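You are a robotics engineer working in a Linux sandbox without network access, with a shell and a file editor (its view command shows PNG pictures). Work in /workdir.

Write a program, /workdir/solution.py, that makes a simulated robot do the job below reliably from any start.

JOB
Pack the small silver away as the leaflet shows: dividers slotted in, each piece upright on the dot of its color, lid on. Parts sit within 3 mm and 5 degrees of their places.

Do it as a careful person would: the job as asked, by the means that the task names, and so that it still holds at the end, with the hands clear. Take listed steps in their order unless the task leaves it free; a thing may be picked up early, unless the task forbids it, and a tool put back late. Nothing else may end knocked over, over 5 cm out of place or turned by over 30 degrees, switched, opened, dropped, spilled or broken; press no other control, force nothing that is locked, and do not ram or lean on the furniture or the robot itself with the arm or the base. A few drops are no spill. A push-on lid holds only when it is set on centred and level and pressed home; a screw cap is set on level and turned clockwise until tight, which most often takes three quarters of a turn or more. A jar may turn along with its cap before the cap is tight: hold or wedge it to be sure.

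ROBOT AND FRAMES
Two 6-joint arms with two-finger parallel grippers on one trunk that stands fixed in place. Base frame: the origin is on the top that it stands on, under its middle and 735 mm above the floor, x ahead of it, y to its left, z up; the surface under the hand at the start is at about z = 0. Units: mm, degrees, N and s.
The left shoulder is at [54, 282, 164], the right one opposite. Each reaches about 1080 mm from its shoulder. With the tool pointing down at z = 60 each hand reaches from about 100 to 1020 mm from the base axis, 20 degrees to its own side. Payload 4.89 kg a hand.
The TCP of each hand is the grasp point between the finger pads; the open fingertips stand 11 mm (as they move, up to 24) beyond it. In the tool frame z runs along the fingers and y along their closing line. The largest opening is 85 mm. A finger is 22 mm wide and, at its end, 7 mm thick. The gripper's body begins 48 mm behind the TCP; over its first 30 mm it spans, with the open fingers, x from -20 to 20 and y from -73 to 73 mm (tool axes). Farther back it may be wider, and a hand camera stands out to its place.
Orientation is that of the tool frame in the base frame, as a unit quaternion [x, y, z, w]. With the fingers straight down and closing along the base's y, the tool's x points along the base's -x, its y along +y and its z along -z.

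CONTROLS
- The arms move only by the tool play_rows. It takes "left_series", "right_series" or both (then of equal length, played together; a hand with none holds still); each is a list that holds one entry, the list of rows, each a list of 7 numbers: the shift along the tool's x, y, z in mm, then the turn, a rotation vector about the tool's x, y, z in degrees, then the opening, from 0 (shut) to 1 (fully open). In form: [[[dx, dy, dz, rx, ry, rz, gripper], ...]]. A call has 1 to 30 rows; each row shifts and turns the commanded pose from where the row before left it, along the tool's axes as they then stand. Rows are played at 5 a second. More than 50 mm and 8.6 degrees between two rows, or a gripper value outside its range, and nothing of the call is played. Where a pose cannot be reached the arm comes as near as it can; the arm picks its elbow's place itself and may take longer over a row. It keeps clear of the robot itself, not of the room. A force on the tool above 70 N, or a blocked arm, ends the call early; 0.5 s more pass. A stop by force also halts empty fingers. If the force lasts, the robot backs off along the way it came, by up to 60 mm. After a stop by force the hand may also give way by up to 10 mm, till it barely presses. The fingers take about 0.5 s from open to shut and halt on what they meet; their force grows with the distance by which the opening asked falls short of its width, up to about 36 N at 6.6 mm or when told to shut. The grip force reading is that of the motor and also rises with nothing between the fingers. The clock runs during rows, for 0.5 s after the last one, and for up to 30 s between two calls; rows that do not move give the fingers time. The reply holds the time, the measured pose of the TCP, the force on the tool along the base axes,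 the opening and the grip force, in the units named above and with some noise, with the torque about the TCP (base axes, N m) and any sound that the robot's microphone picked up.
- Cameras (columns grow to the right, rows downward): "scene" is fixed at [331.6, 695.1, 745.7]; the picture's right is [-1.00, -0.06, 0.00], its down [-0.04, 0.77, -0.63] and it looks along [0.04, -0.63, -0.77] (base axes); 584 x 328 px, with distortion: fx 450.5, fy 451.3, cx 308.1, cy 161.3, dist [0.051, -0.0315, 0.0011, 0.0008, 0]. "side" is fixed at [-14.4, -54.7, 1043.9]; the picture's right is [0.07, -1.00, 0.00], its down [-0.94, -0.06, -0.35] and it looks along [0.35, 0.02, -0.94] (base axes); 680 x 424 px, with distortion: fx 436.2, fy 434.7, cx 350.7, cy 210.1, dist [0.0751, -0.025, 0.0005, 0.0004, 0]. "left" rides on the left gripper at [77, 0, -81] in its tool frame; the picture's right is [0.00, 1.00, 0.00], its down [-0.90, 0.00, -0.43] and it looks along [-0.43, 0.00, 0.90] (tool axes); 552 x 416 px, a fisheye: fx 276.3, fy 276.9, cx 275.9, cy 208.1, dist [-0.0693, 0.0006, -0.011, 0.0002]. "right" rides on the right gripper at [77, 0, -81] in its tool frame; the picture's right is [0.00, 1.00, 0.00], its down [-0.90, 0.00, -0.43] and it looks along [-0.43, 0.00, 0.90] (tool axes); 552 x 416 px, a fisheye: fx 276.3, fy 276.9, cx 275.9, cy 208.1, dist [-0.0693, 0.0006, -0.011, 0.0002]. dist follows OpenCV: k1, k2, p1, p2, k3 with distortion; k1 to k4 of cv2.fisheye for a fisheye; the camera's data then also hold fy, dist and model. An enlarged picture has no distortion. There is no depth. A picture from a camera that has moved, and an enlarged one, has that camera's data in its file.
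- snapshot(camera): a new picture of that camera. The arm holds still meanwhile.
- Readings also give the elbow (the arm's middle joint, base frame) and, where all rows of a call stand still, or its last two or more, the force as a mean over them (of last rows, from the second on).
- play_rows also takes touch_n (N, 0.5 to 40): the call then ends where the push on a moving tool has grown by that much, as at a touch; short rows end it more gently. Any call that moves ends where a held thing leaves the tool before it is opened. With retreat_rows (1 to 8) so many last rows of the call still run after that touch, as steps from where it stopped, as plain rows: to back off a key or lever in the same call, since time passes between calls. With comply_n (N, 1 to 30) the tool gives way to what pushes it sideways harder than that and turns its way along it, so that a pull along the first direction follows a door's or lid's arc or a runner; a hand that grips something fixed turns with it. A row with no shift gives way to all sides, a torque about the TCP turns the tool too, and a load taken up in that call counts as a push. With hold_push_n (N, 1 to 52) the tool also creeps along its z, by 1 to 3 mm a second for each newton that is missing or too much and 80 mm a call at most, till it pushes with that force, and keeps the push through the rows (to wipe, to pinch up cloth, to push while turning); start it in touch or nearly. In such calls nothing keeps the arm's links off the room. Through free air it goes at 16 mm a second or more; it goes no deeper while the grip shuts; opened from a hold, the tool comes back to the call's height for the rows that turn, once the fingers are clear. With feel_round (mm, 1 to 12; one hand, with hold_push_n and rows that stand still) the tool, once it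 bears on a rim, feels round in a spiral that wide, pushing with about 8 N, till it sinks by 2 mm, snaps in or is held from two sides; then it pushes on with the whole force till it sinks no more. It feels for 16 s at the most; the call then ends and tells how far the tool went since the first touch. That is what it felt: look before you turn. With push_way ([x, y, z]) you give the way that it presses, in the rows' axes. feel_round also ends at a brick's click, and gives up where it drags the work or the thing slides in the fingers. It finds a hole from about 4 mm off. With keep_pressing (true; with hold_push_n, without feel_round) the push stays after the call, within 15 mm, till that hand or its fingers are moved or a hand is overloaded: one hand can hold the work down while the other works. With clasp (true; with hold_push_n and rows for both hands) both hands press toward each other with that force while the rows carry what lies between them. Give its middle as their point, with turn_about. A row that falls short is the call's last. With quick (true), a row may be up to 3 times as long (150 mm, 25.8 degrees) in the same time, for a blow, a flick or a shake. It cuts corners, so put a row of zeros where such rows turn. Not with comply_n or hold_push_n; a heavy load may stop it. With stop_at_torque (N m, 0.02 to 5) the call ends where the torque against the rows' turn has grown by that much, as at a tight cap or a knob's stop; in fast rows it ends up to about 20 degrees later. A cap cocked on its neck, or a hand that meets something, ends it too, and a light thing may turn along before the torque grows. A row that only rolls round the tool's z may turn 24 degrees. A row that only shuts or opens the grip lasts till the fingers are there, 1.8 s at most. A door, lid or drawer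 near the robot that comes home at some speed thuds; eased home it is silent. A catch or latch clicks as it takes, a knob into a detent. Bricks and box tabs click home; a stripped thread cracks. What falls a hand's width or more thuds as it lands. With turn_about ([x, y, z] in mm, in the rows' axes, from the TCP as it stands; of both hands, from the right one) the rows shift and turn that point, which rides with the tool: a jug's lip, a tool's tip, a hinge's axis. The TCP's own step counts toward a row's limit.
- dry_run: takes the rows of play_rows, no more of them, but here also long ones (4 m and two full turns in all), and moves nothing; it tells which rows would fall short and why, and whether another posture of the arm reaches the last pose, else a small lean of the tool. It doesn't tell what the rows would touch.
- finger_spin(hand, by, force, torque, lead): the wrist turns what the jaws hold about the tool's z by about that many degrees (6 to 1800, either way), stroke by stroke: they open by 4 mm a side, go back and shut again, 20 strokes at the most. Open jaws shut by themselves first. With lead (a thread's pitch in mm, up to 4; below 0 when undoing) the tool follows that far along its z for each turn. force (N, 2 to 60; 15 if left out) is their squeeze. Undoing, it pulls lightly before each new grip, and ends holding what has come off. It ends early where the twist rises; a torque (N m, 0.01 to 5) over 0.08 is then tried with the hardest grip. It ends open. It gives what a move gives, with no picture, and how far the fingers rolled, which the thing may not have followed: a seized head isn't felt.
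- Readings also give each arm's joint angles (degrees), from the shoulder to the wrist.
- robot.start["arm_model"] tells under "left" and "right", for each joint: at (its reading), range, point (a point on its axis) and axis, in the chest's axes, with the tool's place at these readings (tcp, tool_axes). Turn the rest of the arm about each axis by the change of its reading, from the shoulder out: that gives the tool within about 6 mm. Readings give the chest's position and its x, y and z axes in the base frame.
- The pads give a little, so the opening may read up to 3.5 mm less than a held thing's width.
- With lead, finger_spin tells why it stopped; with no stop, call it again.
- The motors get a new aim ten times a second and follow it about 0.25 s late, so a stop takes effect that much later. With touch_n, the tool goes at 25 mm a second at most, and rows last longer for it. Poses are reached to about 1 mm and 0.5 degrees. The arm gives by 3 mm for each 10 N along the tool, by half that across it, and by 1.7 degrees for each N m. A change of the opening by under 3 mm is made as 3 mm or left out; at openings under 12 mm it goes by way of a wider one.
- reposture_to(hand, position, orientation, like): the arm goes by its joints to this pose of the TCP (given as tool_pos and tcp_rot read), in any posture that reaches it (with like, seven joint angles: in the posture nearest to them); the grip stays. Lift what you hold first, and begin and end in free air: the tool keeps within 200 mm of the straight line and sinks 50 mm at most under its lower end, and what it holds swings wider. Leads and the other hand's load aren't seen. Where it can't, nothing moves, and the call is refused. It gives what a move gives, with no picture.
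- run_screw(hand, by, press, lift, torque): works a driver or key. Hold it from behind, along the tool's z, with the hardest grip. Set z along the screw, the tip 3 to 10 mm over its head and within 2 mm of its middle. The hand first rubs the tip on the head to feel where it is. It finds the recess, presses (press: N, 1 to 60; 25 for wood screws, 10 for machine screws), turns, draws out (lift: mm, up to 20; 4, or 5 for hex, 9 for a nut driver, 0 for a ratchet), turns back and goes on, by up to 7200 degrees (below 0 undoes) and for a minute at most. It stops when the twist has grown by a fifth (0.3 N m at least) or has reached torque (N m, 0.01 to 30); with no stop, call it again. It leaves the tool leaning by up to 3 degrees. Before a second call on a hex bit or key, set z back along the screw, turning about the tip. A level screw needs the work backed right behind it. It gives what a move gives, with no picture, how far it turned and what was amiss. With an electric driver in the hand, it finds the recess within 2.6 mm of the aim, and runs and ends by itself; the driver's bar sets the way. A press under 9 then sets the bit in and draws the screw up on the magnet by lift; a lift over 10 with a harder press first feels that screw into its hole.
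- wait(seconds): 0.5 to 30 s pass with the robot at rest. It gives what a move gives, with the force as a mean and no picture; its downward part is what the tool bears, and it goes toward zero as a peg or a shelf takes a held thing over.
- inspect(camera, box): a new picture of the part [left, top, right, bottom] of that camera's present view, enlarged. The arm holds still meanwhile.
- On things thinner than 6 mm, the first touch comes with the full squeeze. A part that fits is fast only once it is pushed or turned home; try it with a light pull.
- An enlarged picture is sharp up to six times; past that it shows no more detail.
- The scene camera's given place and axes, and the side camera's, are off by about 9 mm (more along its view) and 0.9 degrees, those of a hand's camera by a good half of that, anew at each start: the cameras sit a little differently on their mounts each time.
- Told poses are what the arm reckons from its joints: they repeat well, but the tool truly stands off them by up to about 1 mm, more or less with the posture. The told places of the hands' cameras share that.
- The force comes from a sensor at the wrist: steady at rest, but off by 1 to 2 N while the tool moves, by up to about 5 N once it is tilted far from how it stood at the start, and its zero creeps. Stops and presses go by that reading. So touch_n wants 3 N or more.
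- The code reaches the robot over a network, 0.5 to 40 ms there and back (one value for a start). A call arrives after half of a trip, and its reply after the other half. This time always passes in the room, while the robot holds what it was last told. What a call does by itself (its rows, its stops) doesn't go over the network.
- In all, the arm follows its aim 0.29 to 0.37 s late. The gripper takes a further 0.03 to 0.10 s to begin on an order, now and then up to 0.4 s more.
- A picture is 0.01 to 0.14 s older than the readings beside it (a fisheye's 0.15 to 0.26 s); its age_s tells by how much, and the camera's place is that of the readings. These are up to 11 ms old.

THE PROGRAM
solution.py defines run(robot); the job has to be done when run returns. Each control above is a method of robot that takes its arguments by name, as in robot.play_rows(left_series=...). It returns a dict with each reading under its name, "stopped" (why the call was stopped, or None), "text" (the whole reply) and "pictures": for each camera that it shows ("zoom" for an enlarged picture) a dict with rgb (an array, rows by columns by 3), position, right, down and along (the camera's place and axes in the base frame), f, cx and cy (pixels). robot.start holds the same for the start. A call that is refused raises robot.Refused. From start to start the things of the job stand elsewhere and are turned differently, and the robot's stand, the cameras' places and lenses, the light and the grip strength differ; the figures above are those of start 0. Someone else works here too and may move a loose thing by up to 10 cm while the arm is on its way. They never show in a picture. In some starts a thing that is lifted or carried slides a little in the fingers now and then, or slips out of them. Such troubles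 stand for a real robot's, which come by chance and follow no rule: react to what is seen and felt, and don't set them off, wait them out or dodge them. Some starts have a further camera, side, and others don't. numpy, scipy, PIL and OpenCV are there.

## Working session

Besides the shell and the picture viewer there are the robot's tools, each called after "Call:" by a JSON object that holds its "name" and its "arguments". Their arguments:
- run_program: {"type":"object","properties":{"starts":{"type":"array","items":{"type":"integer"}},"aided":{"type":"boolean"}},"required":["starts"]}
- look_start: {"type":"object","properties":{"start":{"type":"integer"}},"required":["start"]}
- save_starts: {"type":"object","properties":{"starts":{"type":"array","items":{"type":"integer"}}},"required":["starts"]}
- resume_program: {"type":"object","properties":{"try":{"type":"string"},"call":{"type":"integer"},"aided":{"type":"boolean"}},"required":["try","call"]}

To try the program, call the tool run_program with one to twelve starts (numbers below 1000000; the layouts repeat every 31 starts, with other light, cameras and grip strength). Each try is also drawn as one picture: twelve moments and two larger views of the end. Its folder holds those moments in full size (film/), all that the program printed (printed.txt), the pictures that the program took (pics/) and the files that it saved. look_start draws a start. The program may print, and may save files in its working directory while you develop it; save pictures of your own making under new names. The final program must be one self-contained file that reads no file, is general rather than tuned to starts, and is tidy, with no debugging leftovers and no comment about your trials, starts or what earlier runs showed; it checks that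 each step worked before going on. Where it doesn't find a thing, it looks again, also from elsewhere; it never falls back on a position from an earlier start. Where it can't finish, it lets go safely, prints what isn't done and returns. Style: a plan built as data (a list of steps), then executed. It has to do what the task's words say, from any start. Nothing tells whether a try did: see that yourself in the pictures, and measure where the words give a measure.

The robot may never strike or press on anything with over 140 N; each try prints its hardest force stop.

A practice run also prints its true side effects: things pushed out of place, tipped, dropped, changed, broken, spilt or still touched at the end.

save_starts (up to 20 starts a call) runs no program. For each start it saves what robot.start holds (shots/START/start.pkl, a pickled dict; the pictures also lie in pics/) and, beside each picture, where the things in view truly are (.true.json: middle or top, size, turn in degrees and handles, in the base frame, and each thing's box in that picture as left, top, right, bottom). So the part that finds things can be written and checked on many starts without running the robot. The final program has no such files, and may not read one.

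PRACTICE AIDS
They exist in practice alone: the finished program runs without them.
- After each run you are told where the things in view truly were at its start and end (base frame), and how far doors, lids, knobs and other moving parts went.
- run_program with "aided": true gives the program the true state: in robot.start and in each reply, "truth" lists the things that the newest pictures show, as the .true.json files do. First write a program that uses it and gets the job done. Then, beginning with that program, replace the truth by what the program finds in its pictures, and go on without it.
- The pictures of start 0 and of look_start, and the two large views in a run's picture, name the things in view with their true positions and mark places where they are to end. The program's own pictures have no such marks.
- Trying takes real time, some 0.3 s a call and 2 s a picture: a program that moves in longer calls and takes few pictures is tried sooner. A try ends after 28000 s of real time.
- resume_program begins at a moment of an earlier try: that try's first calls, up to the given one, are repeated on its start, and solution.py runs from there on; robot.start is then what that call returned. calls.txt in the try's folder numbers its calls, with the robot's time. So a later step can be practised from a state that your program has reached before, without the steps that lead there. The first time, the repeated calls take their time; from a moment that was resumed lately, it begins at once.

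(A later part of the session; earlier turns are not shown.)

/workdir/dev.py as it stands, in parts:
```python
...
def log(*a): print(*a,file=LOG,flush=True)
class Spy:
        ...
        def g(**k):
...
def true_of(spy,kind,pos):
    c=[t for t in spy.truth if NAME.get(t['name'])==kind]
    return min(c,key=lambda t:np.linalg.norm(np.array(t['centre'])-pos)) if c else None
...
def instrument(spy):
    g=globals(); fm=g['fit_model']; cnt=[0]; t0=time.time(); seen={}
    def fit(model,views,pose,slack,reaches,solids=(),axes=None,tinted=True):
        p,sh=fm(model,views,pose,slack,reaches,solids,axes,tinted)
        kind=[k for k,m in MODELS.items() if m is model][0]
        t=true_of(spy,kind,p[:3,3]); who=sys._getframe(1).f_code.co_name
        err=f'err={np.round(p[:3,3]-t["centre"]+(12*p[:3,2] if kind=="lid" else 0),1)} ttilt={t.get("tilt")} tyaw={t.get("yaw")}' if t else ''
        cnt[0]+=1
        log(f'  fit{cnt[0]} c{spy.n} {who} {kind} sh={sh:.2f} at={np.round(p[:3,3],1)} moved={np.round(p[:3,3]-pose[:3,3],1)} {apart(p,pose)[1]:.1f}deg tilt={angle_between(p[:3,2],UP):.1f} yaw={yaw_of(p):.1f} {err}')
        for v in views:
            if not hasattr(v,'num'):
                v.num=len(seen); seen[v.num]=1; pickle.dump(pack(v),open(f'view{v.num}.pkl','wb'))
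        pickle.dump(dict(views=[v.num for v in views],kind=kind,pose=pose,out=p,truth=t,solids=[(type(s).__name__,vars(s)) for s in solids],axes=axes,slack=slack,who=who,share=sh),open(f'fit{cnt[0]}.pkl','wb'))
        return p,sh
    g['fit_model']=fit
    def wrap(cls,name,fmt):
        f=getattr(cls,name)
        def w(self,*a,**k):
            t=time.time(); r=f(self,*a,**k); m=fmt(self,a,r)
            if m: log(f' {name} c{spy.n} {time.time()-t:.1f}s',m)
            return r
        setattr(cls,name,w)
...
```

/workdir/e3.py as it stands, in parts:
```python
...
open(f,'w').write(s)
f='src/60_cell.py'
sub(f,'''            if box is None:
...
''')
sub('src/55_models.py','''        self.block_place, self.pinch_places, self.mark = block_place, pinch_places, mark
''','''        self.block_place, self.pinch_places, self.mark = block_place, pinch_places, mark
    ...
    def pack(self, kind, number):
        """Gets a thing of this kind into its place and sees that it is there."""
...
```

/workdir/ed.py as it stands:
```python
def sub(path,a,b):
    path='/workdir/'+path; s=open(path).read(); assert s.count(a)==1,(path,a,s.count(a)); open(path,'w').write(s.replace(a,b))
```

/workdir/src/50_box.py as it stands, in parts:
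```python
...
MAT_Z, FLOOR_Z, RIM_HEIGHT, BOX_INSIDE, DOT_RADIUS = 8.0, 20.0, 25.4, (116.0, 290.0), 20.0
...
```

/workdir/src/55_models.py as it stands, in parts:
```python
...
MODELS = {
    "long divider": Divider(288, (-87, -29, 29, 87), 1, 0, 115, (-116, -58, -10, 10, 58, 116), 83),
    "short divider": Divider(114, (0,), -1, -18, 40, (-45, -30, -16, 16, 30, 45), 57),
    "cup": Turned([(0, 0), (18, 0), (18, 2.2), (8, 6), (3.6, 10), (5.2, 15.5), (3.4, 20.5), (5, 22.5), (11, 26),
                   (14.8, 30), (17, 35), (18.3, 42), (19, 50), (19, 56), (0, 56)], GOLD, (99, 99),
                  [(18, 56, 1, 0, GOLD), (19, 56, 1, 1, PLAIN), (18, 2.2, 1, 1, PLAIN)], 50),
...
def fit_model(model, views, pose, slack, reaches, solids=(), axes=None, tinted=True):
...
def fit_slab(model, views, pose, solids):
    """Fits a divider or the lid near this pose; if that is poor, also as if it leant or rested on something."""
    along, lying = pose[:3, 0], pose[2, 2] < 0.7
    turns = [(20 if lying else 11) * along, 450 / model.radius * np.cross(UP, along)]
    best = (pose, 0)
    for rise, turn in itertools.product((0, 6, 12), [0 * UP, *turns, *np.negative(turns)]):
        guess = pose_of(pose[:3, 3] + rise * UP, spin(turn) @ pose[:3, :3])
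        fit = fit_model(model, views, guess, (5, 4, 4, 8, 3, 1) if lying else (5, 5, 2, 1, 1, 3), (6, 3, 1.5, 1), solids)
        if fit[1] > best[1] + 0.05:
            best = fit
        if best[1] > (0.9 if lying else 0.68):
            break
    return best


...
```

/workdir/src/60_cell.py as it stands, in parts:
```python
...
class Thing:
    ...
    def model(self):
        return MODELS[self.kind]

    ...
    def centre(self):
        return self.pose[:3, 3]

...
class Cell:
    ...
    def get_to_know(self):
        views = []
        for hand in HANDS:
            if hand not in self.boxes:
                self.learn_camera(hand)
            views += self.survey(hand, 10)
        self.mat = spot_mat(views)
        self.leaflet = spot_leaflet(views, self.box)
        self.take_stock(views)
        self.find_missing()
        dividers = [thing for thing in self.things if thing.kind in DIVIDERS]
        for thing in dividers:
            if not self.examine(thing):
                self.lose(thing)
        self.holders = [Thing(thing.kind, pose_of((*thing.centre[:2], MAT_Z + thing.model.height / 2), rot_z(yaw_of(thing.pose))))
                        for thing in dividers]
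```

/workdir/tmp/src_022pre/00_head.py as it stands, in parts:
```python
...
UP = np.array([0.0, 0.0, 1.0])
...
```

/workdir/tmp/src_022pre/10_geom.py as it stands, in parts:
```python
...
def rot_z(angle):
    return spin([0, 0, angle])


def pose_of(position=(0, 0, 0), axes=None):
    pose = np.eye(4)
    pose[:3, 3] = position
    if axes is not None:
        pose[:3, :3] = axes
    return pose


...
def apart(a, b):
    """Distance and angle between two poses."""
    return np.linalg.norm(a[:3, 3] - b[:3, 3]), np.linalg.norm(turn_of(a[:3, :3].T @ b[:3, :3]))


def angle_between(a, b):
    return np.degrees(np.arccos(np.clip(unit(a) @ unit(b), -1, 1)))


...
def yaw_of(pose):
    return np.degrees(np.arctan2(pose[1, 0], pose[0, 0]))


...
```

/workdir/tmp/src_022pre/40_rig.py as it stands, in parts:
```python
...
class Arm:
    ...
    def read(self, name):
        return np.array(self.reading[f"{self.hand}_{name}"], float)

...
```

```bash
cd /workdir && cut -c1-190 runs/022_start15/log.txt | sed -E 's/ +/ /g' | head -150
```

```text
== pack long divider 1 of 1 c324 1s
 state324
 stock1 c334 3 ['long divider']
 candidates c334 8.1s long divider [174. 42. 23.]0? [235.04 46.96 34.89]0? [296. 62. 23.]0? [310. 378. 23.]0? [308. 378. 23.]0? [312. 378. 23.]0? [318. 378. 23.]0? [316. 378. 23.]
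 fit1 c340 measure long divider sh=0.63 at=[235.7 47. 34.6] moved=[ 0.6 -0. -0.3] 0.0deg tilt=0.0 yaw=-90.0 err=[-0.3 -0. -0.4] ttilt=0 tyaw=-90.0
 call 343 {'touch_n': 5} pos [239.4, 165.8, 73.8] F [0.0, -1.4, 2.1] T [0.25, -0.01, 0.02] touch []
 call 344 {'hold_push_n': 14} pos [239.6, 166.2, 73.0] F [-0.8, -3.9, 13.6] T [0.16, 0.04, 0.01] []
 call 349 {'touch_n': 5} pos [237.9, -72.3, 73.8] F [0.1, -1.7, 1.3] T [0.27, -0.01, 0.03] touch []
 call 350 {'hold_push_n': 14} pos [238.4, -71.9, 73.1] F [0.4, -3.5, 13.7] T [0.21, 0.03, 0.03] []
 feel_ends c351 10.1s [-1.2 -1.1]
== pack short divider 1 of 4 c351 30s
 state351
 fit2 c358 fit_slab short divider sh=0.98 at=[239.9 317.1 22.8] moved=[-0.1 -0.9 -0.2] 0.4deg tilt=0.4 yaw=179.9 err=[-0.1 0.1 -0.2] ttilt=0 tyaw=0.0
 next_move c358 0.0s short divider [239.87 317.1 22.82] tilt 0 -> right cost 8.4/5.0 slant 0 legs 2 goals 1 [235.02 -40.04 34.89]
 fit3 c362 confirm short divider sh=1.00 at=[239.9 316.9 22.8] moved=[ 0.1 -0.2 0. ] 0.1deg tilt=0.4 yaw=-180.0 err=[-0.1 -0.1 -0.2] ttilt=0 tyaw=0.0
 fit4 c372 confirm short divider sh=1.00 at=[240.1 316.6 22.8] moved=[ 0.1 -0.3 0. ] 0.0deg tilt=0.4 yaw=180.0 err=[ 0.1 -0.4 -0.2] ttilt=0 tyaw=0.0
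 pick c374 8.8s opening 2.8 F [ 0.5 -1.3 -0.3]
 fit5 c378 has_slid False err=[-0.2 0.5 -0.1] ttilt=1
 fit_box c379 0.1s [0.42 0.49 0. ] 0.06 sh=0.96
 fit6 c389 has_slid False err=[ 0.1 -0.6 -0.3] ttilt=0
 call 396 {'touch_n': 4} pos [253.0, -39.6, 55.8] F [0.7, -1.7, 0.7] T [0.24, 0.05, 0.03] touch []
 slot_in c396 12.2s short 0.2 goal [235.02 -40.04 34.89] 179.99
 call 402 {'touch_n': 5} pos [203.3, -36.3, 73.7] F [0.4, -1.6, 0.8] T [0.24, 0.02, 0.04] touch []
 call 403 {'hold_push_n': 14} pos [203.4, -36.4, 73.2] F [-1.6, -1.5, 13.8] T [0.22, 0.04, 0.04] []
 call 408 {'touch_n': 5} pos [267.7, -36.5, 73.7] F [-0.5, -2.4, 1.2] T [0.32, -0.09, 0.03] touch []
 call 409 {'hold_push_n': 14} pos [267.7, -36.3, 73.2] F [-0.3, -4.8, 13.1] T [0.19, -0.04, 0.03] []
 feel_ends c410 10.2s [-1. -1.]
== pack short divider 2 of 4 c410 69s
 state410
 fit7 c417 fit_slab short divider sh=0.23 at=[388.1 315.2 18.7] moved=[ 0.1 -2.8 -4.3] 4.8deg tilt=4.5 yaw=178.3 err=[ 4.1 30.2 8.7] ttilt=90 tyaw=-5.0
 fit8 c417 fit_slab short divider sh=0.11 at=[382.2 316.6 18.4] moved=[-5.8 -1.4 -4.6] 9.2deg tilt=1.9 yaw=-179.8 err=[-1.8 31.6 8.4] ttilt=90 tyaw=-5.0
 fit9 c417 fit_slab short divider sh=0.21 at=[395.9 315.5 21.2] moved=[ 7.9 -2.5 -1.8] 4.3deg tilt=4.3 yaw=178.3 err=[11.9 30.5 11.2] ttilt=90 tyaw=-5.0
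 fit10 c417 fit_slab short divider sh=0.22 at=[395. 315.1 19.2] moved=[ 7. -2.9 -3.8] 9.6deg tilt=4.8 yaw=178.3 err=[11. 30.1 9.2] ttilt=90 tyaw=-5.0
 fit11 c417 fit_slab short divider sh=0.11 at=[382.9 316.6 16. ] moved=[-5.1 -1.4 -7. ] 3.6deg tilt=4.5 yaw=180.0 err=[-1.1 31.6 6. ] ttilt=90 tyaw=-5.0
 fit12 c417 fit_slab short divider sh=0.22 at=[388. 315.7 20.7] moved=[ 0. -2.3 -8.3] 4.7deg tilt=4.3 yaw=178.3 err=[ 4. 30.7 10.7] ttilt=90 tyaw=-5.0
 fit13 c417 fit_slab short divider sh=0.18 at=[388.1 316.3 25.9] moved=[ 0.1 -1.7 -3.1] 4.5deg tilt=12.6 yaw=178.2 err=[ 4.1 31.3 15.9] ttilt=90 tyaw=-5.0
 fit14 c417 fit_slab short divider sh=0.19 at=[388.9 318.5 22.6] moved=[ 0.9 0.5 -6.4] 5.3deg tilt=10.7 yaw=-177.3 err=[ 4.9 33.5 12.6] ttilt=90 tyaw=-5.0
 fit15 c417 fit_slab short divider sh=0.10 at=[388.1 320.5 16.7] moved=[ 0.1 2.5 -12.3] 3.4deg tilt=10.6 yaw=178.7 err=[ 4.1 35.5 6.7] ttilt=90 tyaw=-5.0
 fit16 c417 fit_slab short divider sh=0.17 at=[381.1 319.9 23.6] moved=[-6.9 1.9 -5.4] 9.7deg tilt=4.1 yaw=174.9 err=[-2.9 34.9 13.6] ttilt=90 tyaw=-5.0
 fit17 c417 fit_slab short divider sh=0.13 at=[394.9 316.5 40.4] moved=[ 6.9 -1.5 5.4] 5.5deg tilt=5.5 yaw=180.0 err=[10.9 31.5 30.4] ttilt=90 tyaw=-5.0
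 fit18 c417 fit_slab short divider sh=0.13 at=[400.6 322.2 39.7] moved=[12.6 4.2 4.7] 6.9deg tilt=17.9 yaw=179.9 err=[16.6 37.2 29.7] ttilt=90 tyaw=-5.0
 fit19 c417 fit_slab short divider sh=0.12 at=[391.5 314. 37.3] moved=[ 3.5 -4. 2.3] 9.0deg tilt=8.8 yaw=-177.1 err=[ 7.5 29. 27.3] ttilt=90 tyaw=-5.0
 fit20 c417 fit_slab short divider sh=0.08 at=[388. 316.5 26.5] moved=[ 0. -1.5 -8.5] 0.4deg tilt=11.1 yaw=179.9 err=[ 4. 31.5 16.5] ttilt=90 tyaw=-5.0
 fit21 c417 fit_slab short divider sh=0.09 at=[383.7 317.9 35.4] moved=[-4.3 -0.1 0.4] 6.3deg tilt=11.7 yaw=-177.1 err=[-0.3 32.9 25.4] ttilt=90 tyaw=-5.0
 fit22 c423 fit_slab short divider sh=0.14 at=[388.3 316.2 19.5] moved=[ 0.3 -1.8 -3.5] 5.6deg tilt=5.5 yaw=178.5 err=[ 4.3 31.2 9.5] ttilt=90 tyaw=-5.0
 fit23 c423 fit_slab short divider sh=0.08 at=[386.3 323.3 18.2] moved=[-1.7 5.3 -4.8] 32.6deg tilt=21.6 yaw=178.6 err=[ 2.3 38.3 8.2] ttilt=90 tyaw=-5.0
 fit24 c423 fit_slab short divider sh=0.14 at=[388.3 316.3 19.5] moved=[ 0.3 -1.7 -3.5] 5.1deg tilt=5.9 yaw=178.6 err=[ 4.3 31.3 9.5] ttilt=90 tyaw=-5.0
 fit25 c423 fit_slab short divider sh=0.18 at=[388.3 317.1 19.6] moved=[ 0.3 -0.9 -3.4] 6.3deg tilt=8.1 yaw=178.6 err=[ 4.3 32.1 9.6] ttilt=90 tyaw=-5.0
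 fit26 c423 fit_slab short divider sh=0.10 at=[393.6 316.8 15.2] moved=[ 5.6 -1.2 -7.8] 4.9deg tilt=2.9 yaw=-179.0 err=[ 9.6 31.8 5.2] ttilt=90 tyaw=-5.0
 fit27 c423 fit_slab short divider sh=0.12 at=[388. 316.8 20.3] moved=[ 0. -1.2 -8.7] 5.4deg tilt=5.1 yaw=177.9 err=[ 4. 31.8 10.3] ttilt=90 tyaw=-5.0
 fit28 c423 fit_slab short divider sh=0.12 at=[386.6 316.3 27. ] moved=[-1.4 -1.7 -2. ] 5.9deg tilt=15.4 yaw=178.4 err=[ 2.6 31.3 17. ] ttilt=90 tyaw=-5.0
 fit29 c423 fit_slab short divider sh=0.11 at=[380. 318.8 22. ] moved=[-8. 0.8 -7. ] 4.6deg tilt=9.7 yaw=-178.1 err=[-4. 33.8 12. ] ttilt=90 tyaw=-5.0
 fit30 c423 fit_slab short divider sh=0.10 at=[386.8 319.8 25.1] moved=[-1.2 1.8 -3.9] 11.6deg tilt=22.6 yaw=-180.0 err=[ 2.8 34.8 15.1] ttilt=90 tyaw=-5.0
 fit31 c423 fit_slab short divider sh=0.08 at=[383.8 313.9 29.9] moved=[-4.2 -4.1 0.9] 8.0deg tilt=12.4 yaw=-175.7 err=[-0.2 28.9 19.9] ttilt=90 tyaw=-5.0
 fit32 c423 fit_slab short divider sh=0.11 at=[387.4 313.9 39.8] moved=[-0.6 -4.1 4.8] 17.1deg tilt=17.1 yaw=-179.2 err=[ 3.4 28.9 29.8] ttilt=90 tyaw=-5.0
 fit33 c423 fit_slab short divider sh=0.13 at=[378.2 323.4 36.3] moved=[-9.8 5.4 1.3] 6.7deg tilt=16.3 yaw=178.5 err=[-5.8 38.4 26.3] ttilt=90 tyaw=-5.0
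 fit34 c423 fit_slab short divider sh=0.08 at=[391.7 315.3 35.5] moved=[ 3.7 -2.7 0.5] 4.6deg tilt=8.1 yaw=-175.4 err=[ 7.7 30.3 25.5] ttilt=90 tyaw=-5.0
 fit35 c423 fit_slab short divider sh=0.12 at=[388.3 313.1 33.3] moved=[ 0.3 -4.9 -1.7] 3.3deg tilt=9.4 yaw=-179.0 err=[ 4.3 28.1 23.3] ttilt=90 tyaw=-5.0
 fit36 c423 fit_slab short divider sh=0.06 at=[383. 315. 31.] moved=[-5. -3. -4.] 11.6deg tilt=16.5 yaw=-175.5 err=[-1. 30. 21.] ttilt=90 tyaw=-5.0
!! pack short divider 2 of 4: a short divider is not where it was
 state423
 fit_box c432 0.6s [0.64 0.34 0. ] 0.04 sh=0.97
 find_box c432 5.5s [235.04 46.96 19.89] -0.01
 stock2 c441 3 ['short divider']
 candidates c441 3.4s short divider [384. 284. 9.5]90? [390. 378. 23.]0? [240. 376. 23.]0? [235.02 -40.04 34.89]0? [235.03 17.96 34.89]0? [235.04 75.96 34.89]0? [235.05 133.96 34
 fit37 c447 fit_slab short divider sh=0.70 at=[383.9 284.1 9.3] moved=[-0.1 0.1 -0.2] 5.6deg tilt=95.6 yaw=-4.7 err=[-0.1 -0.9 -0.7] ttilt=90 tyaw=-5.0
 fit38 c447 fit_slab short divider sh=0.73 at=[384.1 284. 9.3] moved=[ 0.1 0. -0.2] 14.4deg tilt=95.6 yaw=-4.7 err=[ 0.1 -1. -0.7] ttilt=90 tyaw=-5.0
 fit39 c447 fit_slab short divider sh=0.73 at=[384.2 284. 9.3] moved=[ 0.2 0. -0.2] 9.5deg tilt=95.6 yaw=-4.7 err=[ 0.2 -1. -0.7] ttilt=90 tyaw=-5.0
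 fit40 c447 fit_slab short divider sh=0.72 at=[384.1 285.6 9.3] moved=[ 0.1 1.6 -0.2] 15.3deg tilt=85.3 yaw=-4.7 err=[ 0.1 0.6 -0.7] ttilt=90 tyaw=-5.0
 fit41 c447 fit_slab short divider sh=0.73 at=[384.2 284. 9.3] moved=[ 0.2 0. -0.2] 9.5deg tilt=95.6 yaw=-4.7 err=[ 0.2 -1. -0.7] ttilt=90 tyaw=-5.0
 fit42 c447 fit_slab short divider sh=0.71 at=[384.2 284. 9.3] moved=[ 0.2 0. -6.2] 5.6deg tilt=95.6 yaw=-4.7 err=[ 0.2 -1. -0.7] ttilt=90 tyaw=-5.0
 fit43 c447 fit_slab short divider sh=0.73 at=[384.2 284. 9.3] moved=[ 0.2 0. -6.2] 14.4deg tilt=95.6 yaw=-4.7 err=[ 0.2 -1. -0.7] ttilt=90 tyaw=-5.0
 fit44 c447 fit_slab short divider sh=0.75 at=[384.1 284.1 9.3] moved=[ 0.1 0.1 -6.2] 9.5deg tilt=95.6 yaw=-4.7 err=[ 0.1 -0.9 -0.7] ttilt=90 tyaw=-5.0
 fit45 c447 fit_slab short divider sh=0.70 at=[384. 285.6 9.3] moved=[ 0. 1.6 -6.2] 15.3deg tilt=85.3 yaw=-4.7 err=[ 0. 0.6 -0.7] ttilt=90 tyaw=-5.0
 fit46 c447 fit_slab short divider sh=0.60 at=[384.2 284.9 10.5] moved=[ 0.2 0.9 -5. ] 8.1deg tilt=84.8 yaw=-5.7 err=[ 0.2 -0.1 0.5] ttilt=90 tyaw=-5.0
 fit47 c447 fit_slab short divider sh=0.61 at=[384.2 284.8 10.6] moved=[ 0.2 0.8 -10.9] 5.5deg tilt=84.8 yaw=-5.6 err=[ 0.2 -0.2 0.6] ttilt=90 tyaw=-5.0
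 fit48 c447 fit_slab short divider sh=0.60 at=[384.3 285.5 11.8] moved=[ 0.3 1.5 -9.7] 13.0deg tilt=97.0 yaw=-4.7 err=[0.3 0.5 1.8] ttilt=90 tyaw=-5.0
 fit49 c447 fit_slab short divider sh=0.73 at=[384.1 284. 9.3] moved=[ 0.1 0. -12.2] 9.5deg tilt=95.6 yaw=-4.7 err=[ 0.1 -1. -0.7] ttilt=90 tyaw=-5.0
 fit50 c447 fit_slab short divider sh=0.61 at=[384.2 284.9 10.5] moved=[ 0.2 0.9 -11. ] 14.9deg tilt=84.8 yaw=-5.6 err=[ 0.2 -0.1 0.5] ttilt=90 tyaw=-5.0
 fit51 c447 fit_slab short divider sh=0.62 at=[384.2 284.8 10.6] moved=[ 0.2 0.8 -10.9] 8.2deg tilt=84.8 yaw=-5.6 err=[ 0.2 -0.2 0.6] ttilt=90 tyaw=-5.0
 fit52 c453 fit_slab short divider sh=0.96 at=[240. 377. 22.9] moved=[-0. -1. -0.1] 0.2deg tilt=0.2 yaw=180.0 err=[-0. -0. -0.1] ttilt=0 tyaw=0.0
 next_move c453 0.0s short divider [239.99 376.99 22.89] tilt 0 -> right cost 8.5/5.2 slant 0 legs 2 goals 1 [235.03 17.96 34.89]
 fit53 c457 confirm short divider sh=1.00 at=[239.9 376.8 22.9] moved=[-0.1 -0.2 0. ] 0.0deg tilt=0.2 yaw=180.0 err=[-0.1 -0.2 -0.1] ttilt=0 tyaw=0.0
 fit54 c467 confirm short divider sh=0.98 at=[240.2 376.7 22.9] moved=[ 0.3 -0.1 0. ] 0.0deg tilt=0.2 yaw=180.0 err=[ 0.2 -0.3 -0.1] ttilt=0 tyaw=0.0
 pick c469 8.2s opening 2.8 F [-0.5 -1.1 0.1]
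 fit55 c473 has_slid False err=[ 0.3 -0.1 0.1] ttilt=0
 fit_box c474 0.1s [0.39 0.46 0. ] 0.09 sh=0.97
 fit56 c484 has_slid False err=[-0.2 -0.2 -0.1] ttilt=0
 call 491 {'touch_n': 4} pos [253.3, 18.5, 55.0] F [-0.2, -1.0, 1.4] T [0.17, -0.01, 0.04] touch []
 slot_in c491 12.8s short 0.1 goal [235.03 17.96 34.89] 179.99
 call 497 {'touch_n': 5} pos [202.9, 21.3, 73.7] F [1.0, -1.2, 1.0] T [0.17, 0.11, 0.02] touch []
 call 498 {'hold_push_n': 14} pos [202.8, 21.8, 73.1] F [-1.1, -1.3, 13.2] T [0.14, 0.07, 0.02] []
 call 503 {'touch_n': 5} pos [267.3, 21.5, 73.8] F [0.2, -1.2, 1.5] T [0.17, 0.02, 0.02] touch []
 call 504 {'hold_push_n': 14} pos [267.2, 21.7, 73.3] F [-1.9, -0.8, 15.7] T [0.13, 0.04, 0.01] []
 feel_ends c505 10.7s [-1.1 -0.9]
== pack short divider 3 of 4 c505 143s
 state505
 fit57 c512 fit_slab short divider sh=0.99 at=[390.2 377. 22.9] moved=[ 0.2 -1. -0.1] 0.4deg tilt=0.4 yaw=180.0 err=[ 0.2 -0. -0.1] ttilt=0 tyaw=0.0
 next_move c512 0.1s short divider [390.17 376.96 22.92] tilt 0 -> right cost 8.5/5.3 slant 0 legs 2 goals 1 [235.04 75.96 34.89]
 fit58 c516 confirm short divider sh=1.00 at=[390. 377. 22.9] moved=[-0.1 0. 0. ] 0.0deg tilt=0.4 yaw=180.0 err=[ 0. -0. -0.1] ttilt=0 tyaw=0.0
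 fit59 c526 confirm short divider sh=1.00 at=[390.1 376.7 22.9] moved=[ 0.1 -0.2 0. ] 0.0deg tilt=0.4 yaw=179.9 err=[ 0.1 -0.3 -0.1] ttilt=0 tyaw=0.0
 pick c528 9.1s opening 2.8 F [-0.3 -2.1 -0.1]
 fit60 c532 has_slid False err=[ 0.1 -0.4 0.1] ttilt=0
 fit_box c533 0.1s [0.73 0.35 0. ] 0.05 sh=0.94
 fit61 c543 has_slid False err=[ 0.2 -0.1 0.1] ttilt=0
 call 550 {'touch_n': 4} pos [253.3, 76.7, 54.8] F [-0.5, -1.9, -0.5] T [0.25, -0.11, 0.0] touch []
 slot_in c550 12.1s short -0.2 goal [235.04 75.96 34.89] 179.99
 call 556 {'touch_n': 5} pos [203.0, 79.2, 73.7] F [-0.3, -1.7, 0.8] T [0.29, -0.08, 0.01] touch []
 call 557 {'hold_push_n': 14} pos [203.1, 79.4, 73.2] F [-2.0, -4.8, 13.5] T [0.23, -0.04, 0.01] []
 call 562 {'touch_n': 5} pos [267.0, 79.3, 73.7] F [-0.3, -1.4, 1.0] T [0.21, -0.02, 0.03] touch []
 call 563 {'hold_push_n': 14} pos [267.2, 79.7, 73.0] F [-2.1, -3.8, 13.9] T [0.08, 0.02, 0.02] []
 feel_ends c564 9.8s [-1. -1.2]
== pack short divider 4 of 4 c564 183s
 state564
 fit62 c571 fit_slab short divider sh=0.90 at=[383.9 284.8 9.3] moved=[-0. 0.7 0. ] 5.6deg tilt=90.0 yaw=-4.7 err=[-0.1 -0.2 -0.7] ttilt=90 tyaw=-5.0
 fit63 c571 fit_slab short divider sh=0.92 at=[383.3 284.9 9.5] moved=[-0.6 0.8 0.2] 25.6deg tilt=90.0 yaw=-4.6 err=[-0.7 -0.1 -0.5] ttilt=90 tyaw=-5.0
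 fit64 c571 fit_slab short divider sh=0.90 at=[383.9 284.8 9.4] moved=[-0. 0.7 0. ] 9.5deg tilt=90.0 yaw=-4.7 err=[-0.1 -0.2 -0.6] ttilt=90 tyaw=-5.0
 fit65 c571 fit_slab short divider sh=0.92 at=[383.9 284.8 9.4] moved=[-0. 0.7 0.1] 14.4deg tilt=90.0 yaw=-4.6 err=[-0.1 -0.2 -0.6] ttilt=90 tyaw=-5.0
 fit66 c571 fit_slab short divider sh=0.92 at=[383.9 284.8 9.4] moved=[-0. 0.7 0.1] 9.3deg tilt=90.1 yaw=-4.6 err=[-0.1 -0.2 -0.6] ttilt=90 tyaw=-5.0
 fit67 c571 fit_slab short divider sh=0.91 at=[383.9 284.8 9.4] moved=[-0. 0.7 -5.9] 5.6deg tilt=90.0 yaw=-4.7 err=[-0.1 -0.2 -0.6] ttilt=90 tyaw=-5.0
 fit68 c571 fit_slab short divider sh=0.90 at=[383.9 284.8 9.4] moved=[-0. 0.7 -5.9] 25.6deg tilt=90.0 yaw=-4.6 err=[-0.1 -0.2 -0.6] ttilt=90 tyaw=-5.0
 fit69 c571 fit_slab short divider sh=0.92 at=[383.3 284.9 9.5] moved=[-0.6 0.8 -5.8] 10.1deg tilt=90.0 yaw=-4.6 err=[-0.7 -0.1 -0.5] ttilt=90 tyaw=-5.0
 fit70 c571 fit_slab short divider sh=0.91 at=[383.9 284.8 9.4] moved=[-0. 0.7 -5.9] 14.4deg tilt=90.0 yaw=-4.6 err=[-0.1 -0.2 -0.6] ttilt=90 tyaw=-5.0
 fit71 c571 fit_slab short divider sh=0.90 at=[383.9 284.8 9.4] moved=[-0. 0.7 -5.9] 9.4deg tilt=90.0 yaw=-4.7 err=[-0.1 -0.2 -0.6] ttilt=90 tyaw=-5.0
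 fit72 c571 fit_slab short divider sh=0.92 at=[383.9 284.8 9.4] moved=[ -0. 0.7 -11.9] 5.6deg tilt=90.0 yaw=-4.6 err=[-0.1 -0.2 -0.6] ttilt=90 tyaw=-5.0
 fit73 c571 fit_slab short divider sh=0.91 at=[383.3 284.8 9.5] moved=[ -0.6 0.8 -11.8] 25.6deg tilt=90.0 yaw=-4.6 err=[-0.7 -0.2 -0.5] ttilt=90 tyaw=-5.0
 fit74 c571 fit_slab short divider sh=0.91 at=[383.3 284.8 9.5] moved=[ -0.6 0.8 -11.8] 10.1deg tilt=90.1 yaw=-4.6 err=[-0.7 -0.2 -0.5] ttilt=90 tyaw=-5.0
 fit75 c571 fit_slab short divider sh=0.92 at=[383.3 284.9 9.5] moved=[ -0.6 0.8 -11.8] 14.4deg tilt=90.0 yaw=-4.6 err=[-0.7 -0.1 -0.5] ttilt=90 tyaw=-5.0
 fit76 c571 fit_slab short divider sh=0.92 at=[383.9 284.8 9.4] moved=[ -0. 0.7 -11.9] 9.4deg tilt=90.0 yaw=-4.6 err=[-0.1 -0.2 -0.6] ttilt=90 tyaw=-5.0
 plan_passing c571 0.6s right pinch [16 0 0] w 30.0 cost 1.8 take [-45 0 5]
 fit77 c575 confirm short divider sh=1.00 at=[384. 284.7 9.3] moved=[ 0.2 -0.1 0. ] 0.0deg tilt=90.0 yaw=-4.7 err=[ 0. -0.3 -0.7] ttilt=90 tyaw=-5.0
 fit78 c585 confirm short divider sh=0.87 at=[383.2 284.5 9.3] moved=[-0.9 -0.2 0. ] 0.0deg tilt=90.0 yaw=-4.7 err=[-0.8 -0.5 -0.7] ttilt=90 tyaw=-5.0
 call 586 {'touch_n': 4} pos [400.3, 283.9, 29.9] F [-0.5, -1.2, 1.1] T [0.19, -0.1, 0.02] touch []
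 pick c595 13.6s opening 29.9 F [ 0. -1.8 -0.5]
 call 628 {'touch_n': 5} pos [432.8, 318.9, 58.0] F [0.5, 0.3, 0.5] T [-0.02, 0.08, 0.01] touch []
 lower c628 8.1s short 10.6 goal [388. 318. 23.] -180.00
 call 629 {'hold_push_n': 14} pos [433.2, 319.1, 57.4] F [0.3, -0.3, 14.1] T [-0.04, 0.29, 0.02] []
 call 630 {'hold_push_n': 7} pos [433.2, 317.9, 46.6] F [1.5, -0.7, 5.9] T [0.0, 0.09, 0.01] []
 call 631 {'hold_push_n': 14} pos [433.3, 318.0, 46.5] F [-0.2, -0.7, 14.2] T [-0.03, 0.19, 0.02] []
 press_home c631 7.9s short -0.9
 put_back c633 20.7s done
 stand_up c633 59.1s done
 fit79 c640 fit_slab short divider sh=0.98 at=[388.5 317.9 25. ] moved=[ 0.5 -0.1 2. ] 0.1deg tilt=0.1 yaw=180.0 err=[ 0.5 -0.1 2. ] ttilt=0 tyaw=-180.0
 next_move c640 0.0s short divider [388.52 317.86 24.96] tilt 0 -> left cost 7.0/3.7 slant 0 legs 2 goals 1 [235.05 133.96 34.89]
 fit80 c644 confirm short divider sh=0.99 at=[387.9 318. 25. ] moved=[-0.6 0.2 0. ] 0.0deg tilt=0.1 yaw=-0.0 err=[-0.1 0. 2. ] ttilt=0 tyaw=-180.0
 fit81 c654 confirm short divider sh=0.98 at=[387.7 317.9 25. ] moved=[-0.2 -0.2 0. ] 0.0deg tilt=0.1 yaw=-0.0 err=[-0.3 -0.1 2. ] ttilt=0 tyaw=-180.0
 pick c656 9.8s opening 2.8 F [ 0.8 -0.3 -0.7]
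 fit82 c660 has_slid False err=[0.2 0. 1.9] ttilt=0
 fit_box c661 0.1s [0.72 0.47 0. ] 0.03 sh=0.91
 fit83 c671 has_slid False err=[-0.5 0.1 1.7] ttilt=1
```

View /workdir/runs/022_start15/film.png

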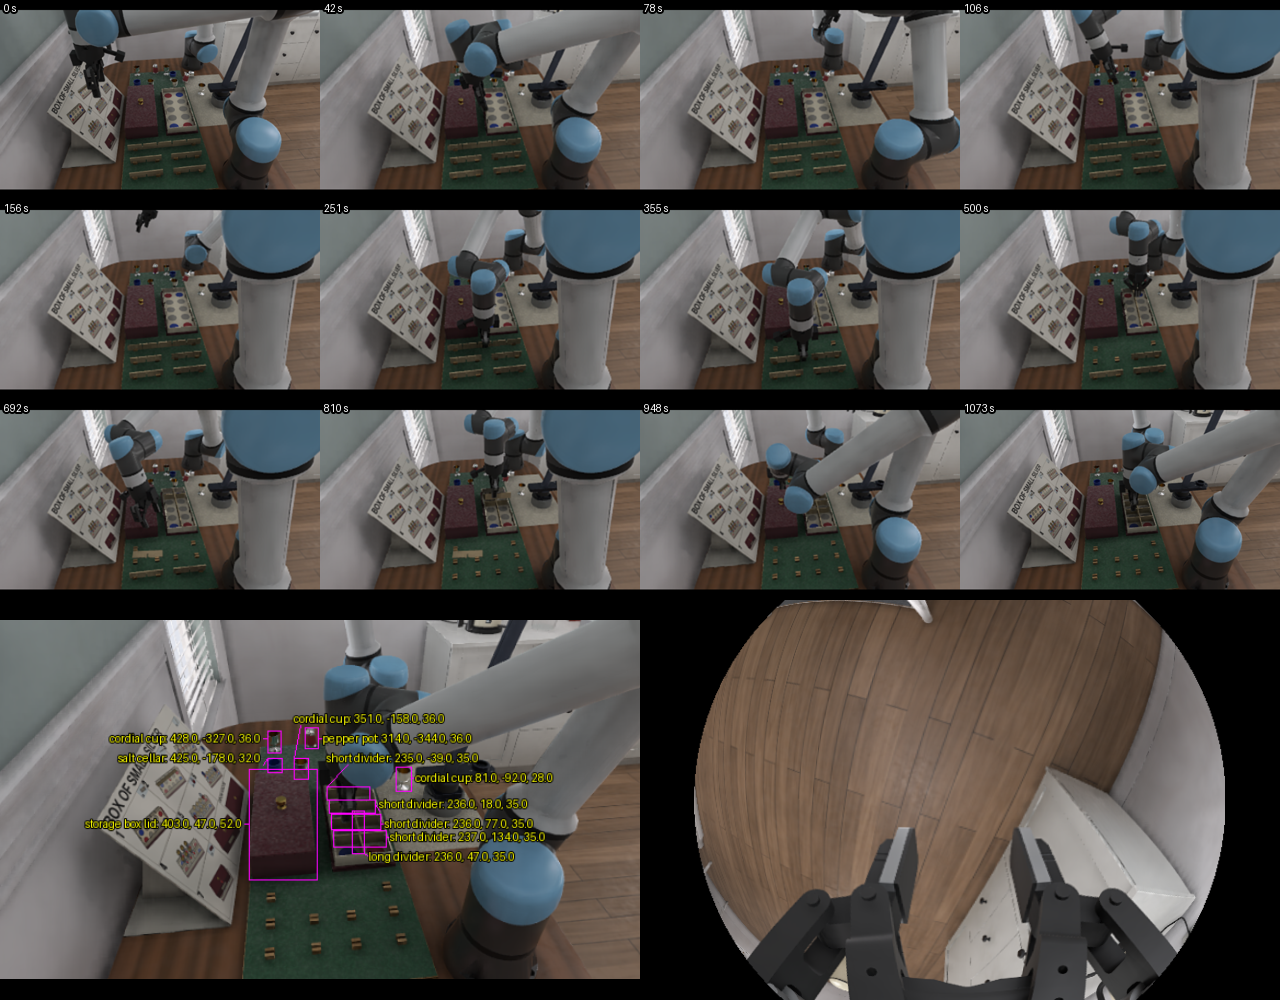

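```bash
cd /workdir && cat > e5.py <<'EOF'
from ed import sub
sub('src/55_models.py','''        if best[1] > (0.9 if lying else 0.68):
            break
    return best
''','''        if best[1] > (0.85 if lying else 0.68):
            break
    standing = pose_of((*best[0][:2, 3], MAT_Z + model.height / 2), rot_z(yaw_of(best[0])))
    if (np.array(apart(standing, best[0])) < (3, 2)).all():
        return fit_model(model, views, standing, (3, 3, 0, 0, 0, 1), (1.5, 1), solids)[0], best[1]
    return best
''')
sub('src/60_cell.py','''        self.holders = [Thing(thing.kind, pose_of((*thing.centre[:2], MAT_Z + thing.model.height / 2), rot_z(yaw_of(thing.pose))))
                        for thing in dividers]
''','''        self.holders = [Thing(thing.kind, thing.pose) for thing in dividers]
''')
s=open('dev.py').read()
a=s.index("    def fit(model,views"); b=s.index("    def wrap(cls")
s=s[:a]+'''    depth=[0]
    def note(model,views,pose,p,sh,who,solids=(),axes=None,slack=None):
        kind=[k for k,m in MODELS.items() if m is model][0]
        t=true_of(spy,kind,p[:3,3])
        err=f'err={np.round(p[:3,3]-t["centre"]+(12*p[:3,2] if kind=="lid" else 0),1)} tt={t.get("tilt")}' if t else ''
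        cnt[0]+=1
        log(f'  fit{cnt[0]} c{spy.n} {who} {kind} sh={sh:.2f} at={np.round(p[:3,3],1)} mv={apart(p,pose)[0]:.1f}/{apart(p,pose)[1]:.1f} t={angle_between(p[:3,2],UP):.1f} y={yaw_of(p):.1f} {err}')
        for v in views:
            if not hasattr(v,'num'):
                v.num=len(seen); seen[v.num]=1; pickle.dump(pack(v),open(f'view{v.num}.pkl','wb'))
        pickle.dump(dict(views=[v.num for v in views],kind=kind,pose=pose,out=p,truth=t,solids=[(type(s).__name__,vars(s)) for s in solids],axes=axes,slack=slack,who=who,share=sh),open(f'fit{cnt[0]}.pkl','wb'))
    def fit(model,views,pose,slack,reaches,solids=(),axes=None,tinted=True):
        p,sh=fm(model,views,pose,slack,reaches,solids,axes,tinted)
        if not depth[0]: note(model,views,pose,p,sh,sys._getframe(1).f_code.co_name,solids,axes,slack)
        return p,sh
    g['fit_model']=fit
    fs,fh=g['fit_slab'],g['fit_held']
    def slab(model,views,pose,solids):
        depth[0]+=1; p,sh=fs(model,views,pose,solids); depth[0]-=1; note(model,views,pose,p,sh,'slab',solids); return p,sh
    def held(model,view,pose,pads):
        depth[0]+=1; p,sh=fh(model,view,pose,pads); depth[0]-=1; note(model,[view],pose,p,sh,'held',axes=pads); return p,sh
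    g['fit_slab'],g['fit_held']=slab,held
'''+s[b:]
open('dev.py','w').write(s)
EOF
python3 e5.py && cat > seg.sh <<'EOF'
#!/bin/bash
# seg.sh run 'from' 'to' : condensed log of a stretch
sed -n "/$2/,/$3/p" runs/$1/log.txt | grep -vE "^ state|^(left|right|chest|stopped in)" | sed -E 's/ +/ /g; s/\[ /[/g; s/ \]/]/g; s/ T \[[^]]*\]//; s/ divider//g' | cut -c1-${4:-170}
EOF
./mk.sh && python3 -c "import solution"
```

```text
(no output)
```

Call:
{"name": "run_program", "arguments": {"starts": [15,5,2,7], "aided": true}}

```text
start 15: the program ran to its end; ended at 1533 s after 1091 calls; force stops 0; side effects: none; picture: runs/023_start15/film.png
truly, at the start (base frame, mm): long divider middle [315.0, 257.0, 23.0], turned 0.0 degrees; short divider middle [240.0, 317.0, 23.0], turned 0.0 degrees; short divider middle [240.0, 377.0, 23.0], turned 0.0 degrees; short divider middle [390.0, 317.0, 23.0], turned 0.0 degrees; short divider middle [390.0, 377.0, 23.0], turned 0.0 degrees; salt cellar middle [217.0, -244.0, 32.0], turned -40.0 degrees; cordial cup middle [81.0, -92.0, 28.0], turned -168.0 degrees; cordial cup middle [428.0, -327.0, 36.0], turned -135.0 degrees; cordial cup middle [351.0, -158.0, 36.0], turned -90.0 degrees; pepper pot middle [139.0, -225.0, 32.0], turned -9.0 degrees; pepper pot middle [314.0, -344.0, 36.0], turned 71.0 degrees; cordial cup middle [109.0, -285.0, 18.0], turned 79.0 degrees; cordial cup middle [248.0, -312.0, 36.0], turned -141.0 degrees; cordial cup middle [222.0, -143.0, 36.0], turned 11.0 degrees; salt cellar middle [425.0, -178.0, 32.0], turned -135.0 degrees; storage box lid middle [403.0, 47.0, 52.0], turned -90.0 degrees
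truly, at the end (base frame, mm): long divider middle [236.0, 48.0, 35.0], turned -90.0 degrees; short divider middle [236.0, -40.0, 35.0], turned 0.0 degrees; short divider middle [236.0, 77.0, 35.0], turned 0.0 degrees; short divider middle [236.0, 18.0, 35.0], turned 0.0 degrees; short divider middle [235.0, 134.0, 35.0], turned 0.0 degrees; salt cellar middle [205.0, -68.0, 44.0], turned -78.0 degrees; cordial cup middle [206.0, 47.0, 48.0], turned -178.0 degrees; cordial cup middle [205.0, 105.0, 48.0], turned -95.0 degrees; cordial cup middle [266.0, -12.0, 48.0], turned -80.0 degrees; pepper pot middle [206.0, 163.0, 48.0], turned 124.0 degrees; pepper pot middle [265.0, -69.0, 48.0], turned -121.0 degrees; cordial cup middle [266.0, 104.0, 48.0], turned 71.0 degrees; cordial cup middle [265.0, 47.0, 48.0], turned -123.0 degrees; cordial cup middle [205.0, -11.0, 48.0], turned 28.0 degrees; salt cellar middle [265.0, 162.0, 44.0], turned -150.0 degrees; storage box lid middle [235.0, 47.0, 63.0], turned -90.0 degrees
The box is packed and its lid is on.

start 5: the program ran to its end; ended at 1495 s after 1092 calls; force stops 0; side effects: none; picture: runs/023_start5/film.png
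truly, at the start (base frame, mm): long divider middle [315.0, 257.0, 23.0], turned 0.0 degrees; short divider middle [240.0, 317.0, 23.0], turned 0.0 degrees; short divider middle [240.0, 377.0, 23.0], turned 0.0 degrees; short divider middle [390.0, 317.0, 23.0], turned 0.0 degrees; short divider middle [390.0, 377.0, 23.0], turned 0.0 degrees; salt cellar middle [83.0, -145.0, 24.0], turned -33.0 degrees; cordial cup middle [277.0, -147.0, 36.0], turned 101.0 degrees; cordial cup middle [317.0, -412.0, 18.0], turned -10.0 degrees; cordial cup middle [351.0, -158.0, 36.0], turned -90.0 degrees; pepper pot middle [61.0, -245.0, 28.0], turned -61.0 degrees; pepper pot middle [394.0, -341.0, 36.0], turned -22.0 degrees; cordial cup middle [264.0, -223.0, 36.0], turned 141.0 degrees; cordial cup middle [175.0, -314.0, 36.0], turned -59.0 degrees; cordial cup middle [351.0, -233.0, 36.0], turned -90.0 degrees; salt cellar middle [429.0, -158.0, 32.0], turned -90.0 degrees; storage box lid middle [403.0, 47.0, 52.0], turned -90.0 degrees
truly, at the end (base frame, mm): long divider middle [236.0, 48.0, 35.0], turned -90.0 degrees; short divider middle [236.0, -39.0, 35.0], turned 0.0 degrees; short divider middle [236.0, 76.0, 35.0], turned 0.0 degrees; short divider middle [236.0, 18.0, 35.0], turned 0.0 degrees; short divider middle [236.0, 135.0, 35.0], turned 0.0 degrees; cordial cup middle [205.0, -11.0, 48.0], turned 123.0 degrees; cordial cup middle [266.0, 105.0, 48.0], turned -15.0 degrees; cordial cup middle [265.0, -11.0, 48.0], turned -60.0 degrees; pepper pot middle [265.0, -68.0, 48.0], turned 148.0 degrees; pepper pot middle [205.0, 163.0, 48.0], turned -38.0 degrees; cordial cup middle [204.0, 47.0, 48.0], turned 176.0 degrees; cordial cup middle [205.0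, 106.0, 48.0], turned -45.0 degrees; cordial cup middle [265.0, 47.0, 48.0], turned -39.0 degrees; salt cellar middle [266.0, 163.0, 44.0], turned -136.0 degrees; storage box lid middle [235.0, 47.0, 63.0], turned -90.0 degrees; silver box leaflet middle [593.0, 62.0, 133.0], turned -89.0 degrees
pack salt cellar 1 of 2: the right arm can't get down there
The box is packed and its lid is on.

start 2: the program ran to its end; ended at 1499 s after 1066 calls; force stops 0; side effects: none; picture: runs/023_start2/film.png
truly, at the start (base frame, mm): long divider middle [315.0, 207.0, 23.0], turned 0.0 degrees; short divider middle [240.0, 267.0, 23.0], turned 0.0 degrees; short divider middle [240.0, 327.0, 23.0], turned 0.0 degrees; short divider middle [390.0, 267.0, 23.0], turned 0.0 degrees; short divider middle [390.0, 327.0, 23.0], turned 0.0 degrees; salt cellar middle [262.0, -313.0, 32.0], turned 21.0 degrees; cordial cup middle [18.0, -178.0, 28.0], turned 117.0 degrees; cordial cup middle [404.0, -270.0, 36.0], turned 9.0 degrees; cordial cup middle [351.0, -199.0, 36.0], turned -113.0 degrees; pepper pot middle [221.0, -201.0, 36.0], turned -166.0 degrees; pepper pot middle [394.0, -395.0, 36.0], turned -169.0 degrees; cordial cup middle [245.0, -392.0, 36.0], turned -162.0 degrees; cordial cup middle [77.0, -255.0, 28.0], turned 147.0 degrees; salt cellar middle [429.0, -208.0, 32.0], turned -90.0 degrees; storage box lid middle [403.0, -3.0, 52.0], turned -90.0 degrees; silver box leaflet middle [595.0, -30.0, 133.0], turned -91.0 degrees
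truly, at the end (base frame, mm): long divider middle [235.0, -3.0, 35.0], turned -90.0 degrees; short divider middle [236.0, -90.0, 35.0], turned 0.0 degrees; short divider middle [236.0, 26.0, 35.0], turned 0.0 degrees; short divider middle [236.0, -32.0, 35.0], turned 0.0 degrees; short divider middle [235.0, 84.0, 35.0], turned 0.0 degrees; salt cellar middle [205.0, -119.0, 44.0], turned 56.0 degrees; cordial cup middle [204.0, -3.0, 48.0], turned 115.0 degrees; cordial cup middle [265.0, -3.0, 48.0], turned 51.0 degrees; cordial cup middle [265.0, -61.0, 48.0], turned -71.0 degrees; pepper pot middle [266.0, -119.0, 48.0], turned 166.0 degrees; pepper pot middle [205.0, 112.0, 48.0], turned 120.0 degrees; cordial cup middle [206.0, -61.0, 48.0], turned -70.0 degrees; cordial cup middle [265.0, 55.0, 48.0], turned -147.0 degrees; cordial cup middle [205.0, 55.0, 48.0], turned 153.0 degrees; salt cellar middle [266.0, 113.0, 44.0], turned -122.0 degrees; storage box lid middle [235.0, -3.0, 63.0], turned -90.0 degrees
check the pieces and put the lid on: the lid has slid in the fingers
The box is packed and its lid is on.

start 7: the program ran to its end; ended at 1397 s after 991 calls; force stops 0; side effects: none; picture: runs/023_start7/film.png
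truly, at the start (base frame, mm): long divider middle [315.0, 257.0, 23.0], turned 0.0 degrees; short divider middle [240.0, 317.0, 23.0], turned 0.0 degrees; short divider middle [240.0, 377.0, 23.0], turned 0.0 degrees; short divider middle [390.0, 317.0, 23.0], turned 0.0 degrees; short divider middle [390.0, 377.0, 23.0], turned 0.0 degrees; salt cellar middle [165.0, -155.0, 32.0], turned 34.0 degrees; cordial cup middle [30.0, -163.0, 28.0], turned -135.0 degrees; cordial cup middle [416.0, -248.0, 36.0], turned -128.0 degrees; cordial cup middle [351.0, -158.0, 36.0], turned -90.0 degrees; pepper pot middle [273.0, -158.0, 36.0], turned -90.0 degrees; pepper pot middle [407.0, -333.0, 36.0], turned 54.0 degrees; cordial cup middle [101.0, 16.0, 28.0], turned -172.0 degrees; cordial cup middle [245.0, -332.0, 36.0], turned 165.0 degrees; cordial cup middle [339.0, -219.0, 36.0], turned 49.0 degrees; salt cellar middle [444.0, -174.0, 32.0], turned -40.0 degrees; storage box lid middle [403.0, 47.0, 52.0], turned -90.0 degrees
truly, at the end (base frame, mm): long divider middle [236.0, 48.0, 35.0], turned -90.0 degrees; short divider middle [236.0, -40.0, 35.0], turned 0.0 degrees; short divider middle [236.0, 76.0, 35.0], turned 0.0 degrees; short divider middle [236.0, 18.0, 35.0], turned 0.0 degrees; short divider middle [236.0, 134.0, 35.0], turned 0.0 degrees; salt cellar middle [205.0, -69.0, 44.0], turned -19.0 degrees; cordial cup middle [206.0, 47.0, 48.0], turned -150.0 degrees; cordial cup middle [205.0, 106.0, 48.0], turned -106.0 degrees; cordial cup middle [265.0, -11.0, 48.0], turned -51.0 degrees; pepper pot middle [265.0, -68.0, 48.0], turned -20.0 degrees; pepper pot middle [205.0, 163.0, 48.0], turned 87.0 degrees; cordial cup middle [206.0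, -11.0, 48.0], turned 173.0 degrees; cordial cup middle [265.0, 105.0, 48.0], turned -166.0 degrees; cordial cup middle [265.0, 47.0, 48.0], turned 103.0 degrees; salt cellar middle [265.0, 163.0, 44.0], turned 69.0 degrees; storage box lid middle [235.0, 47.0, 63.0], turned -90.0 degrees
The box is packed and its lid is on.
```

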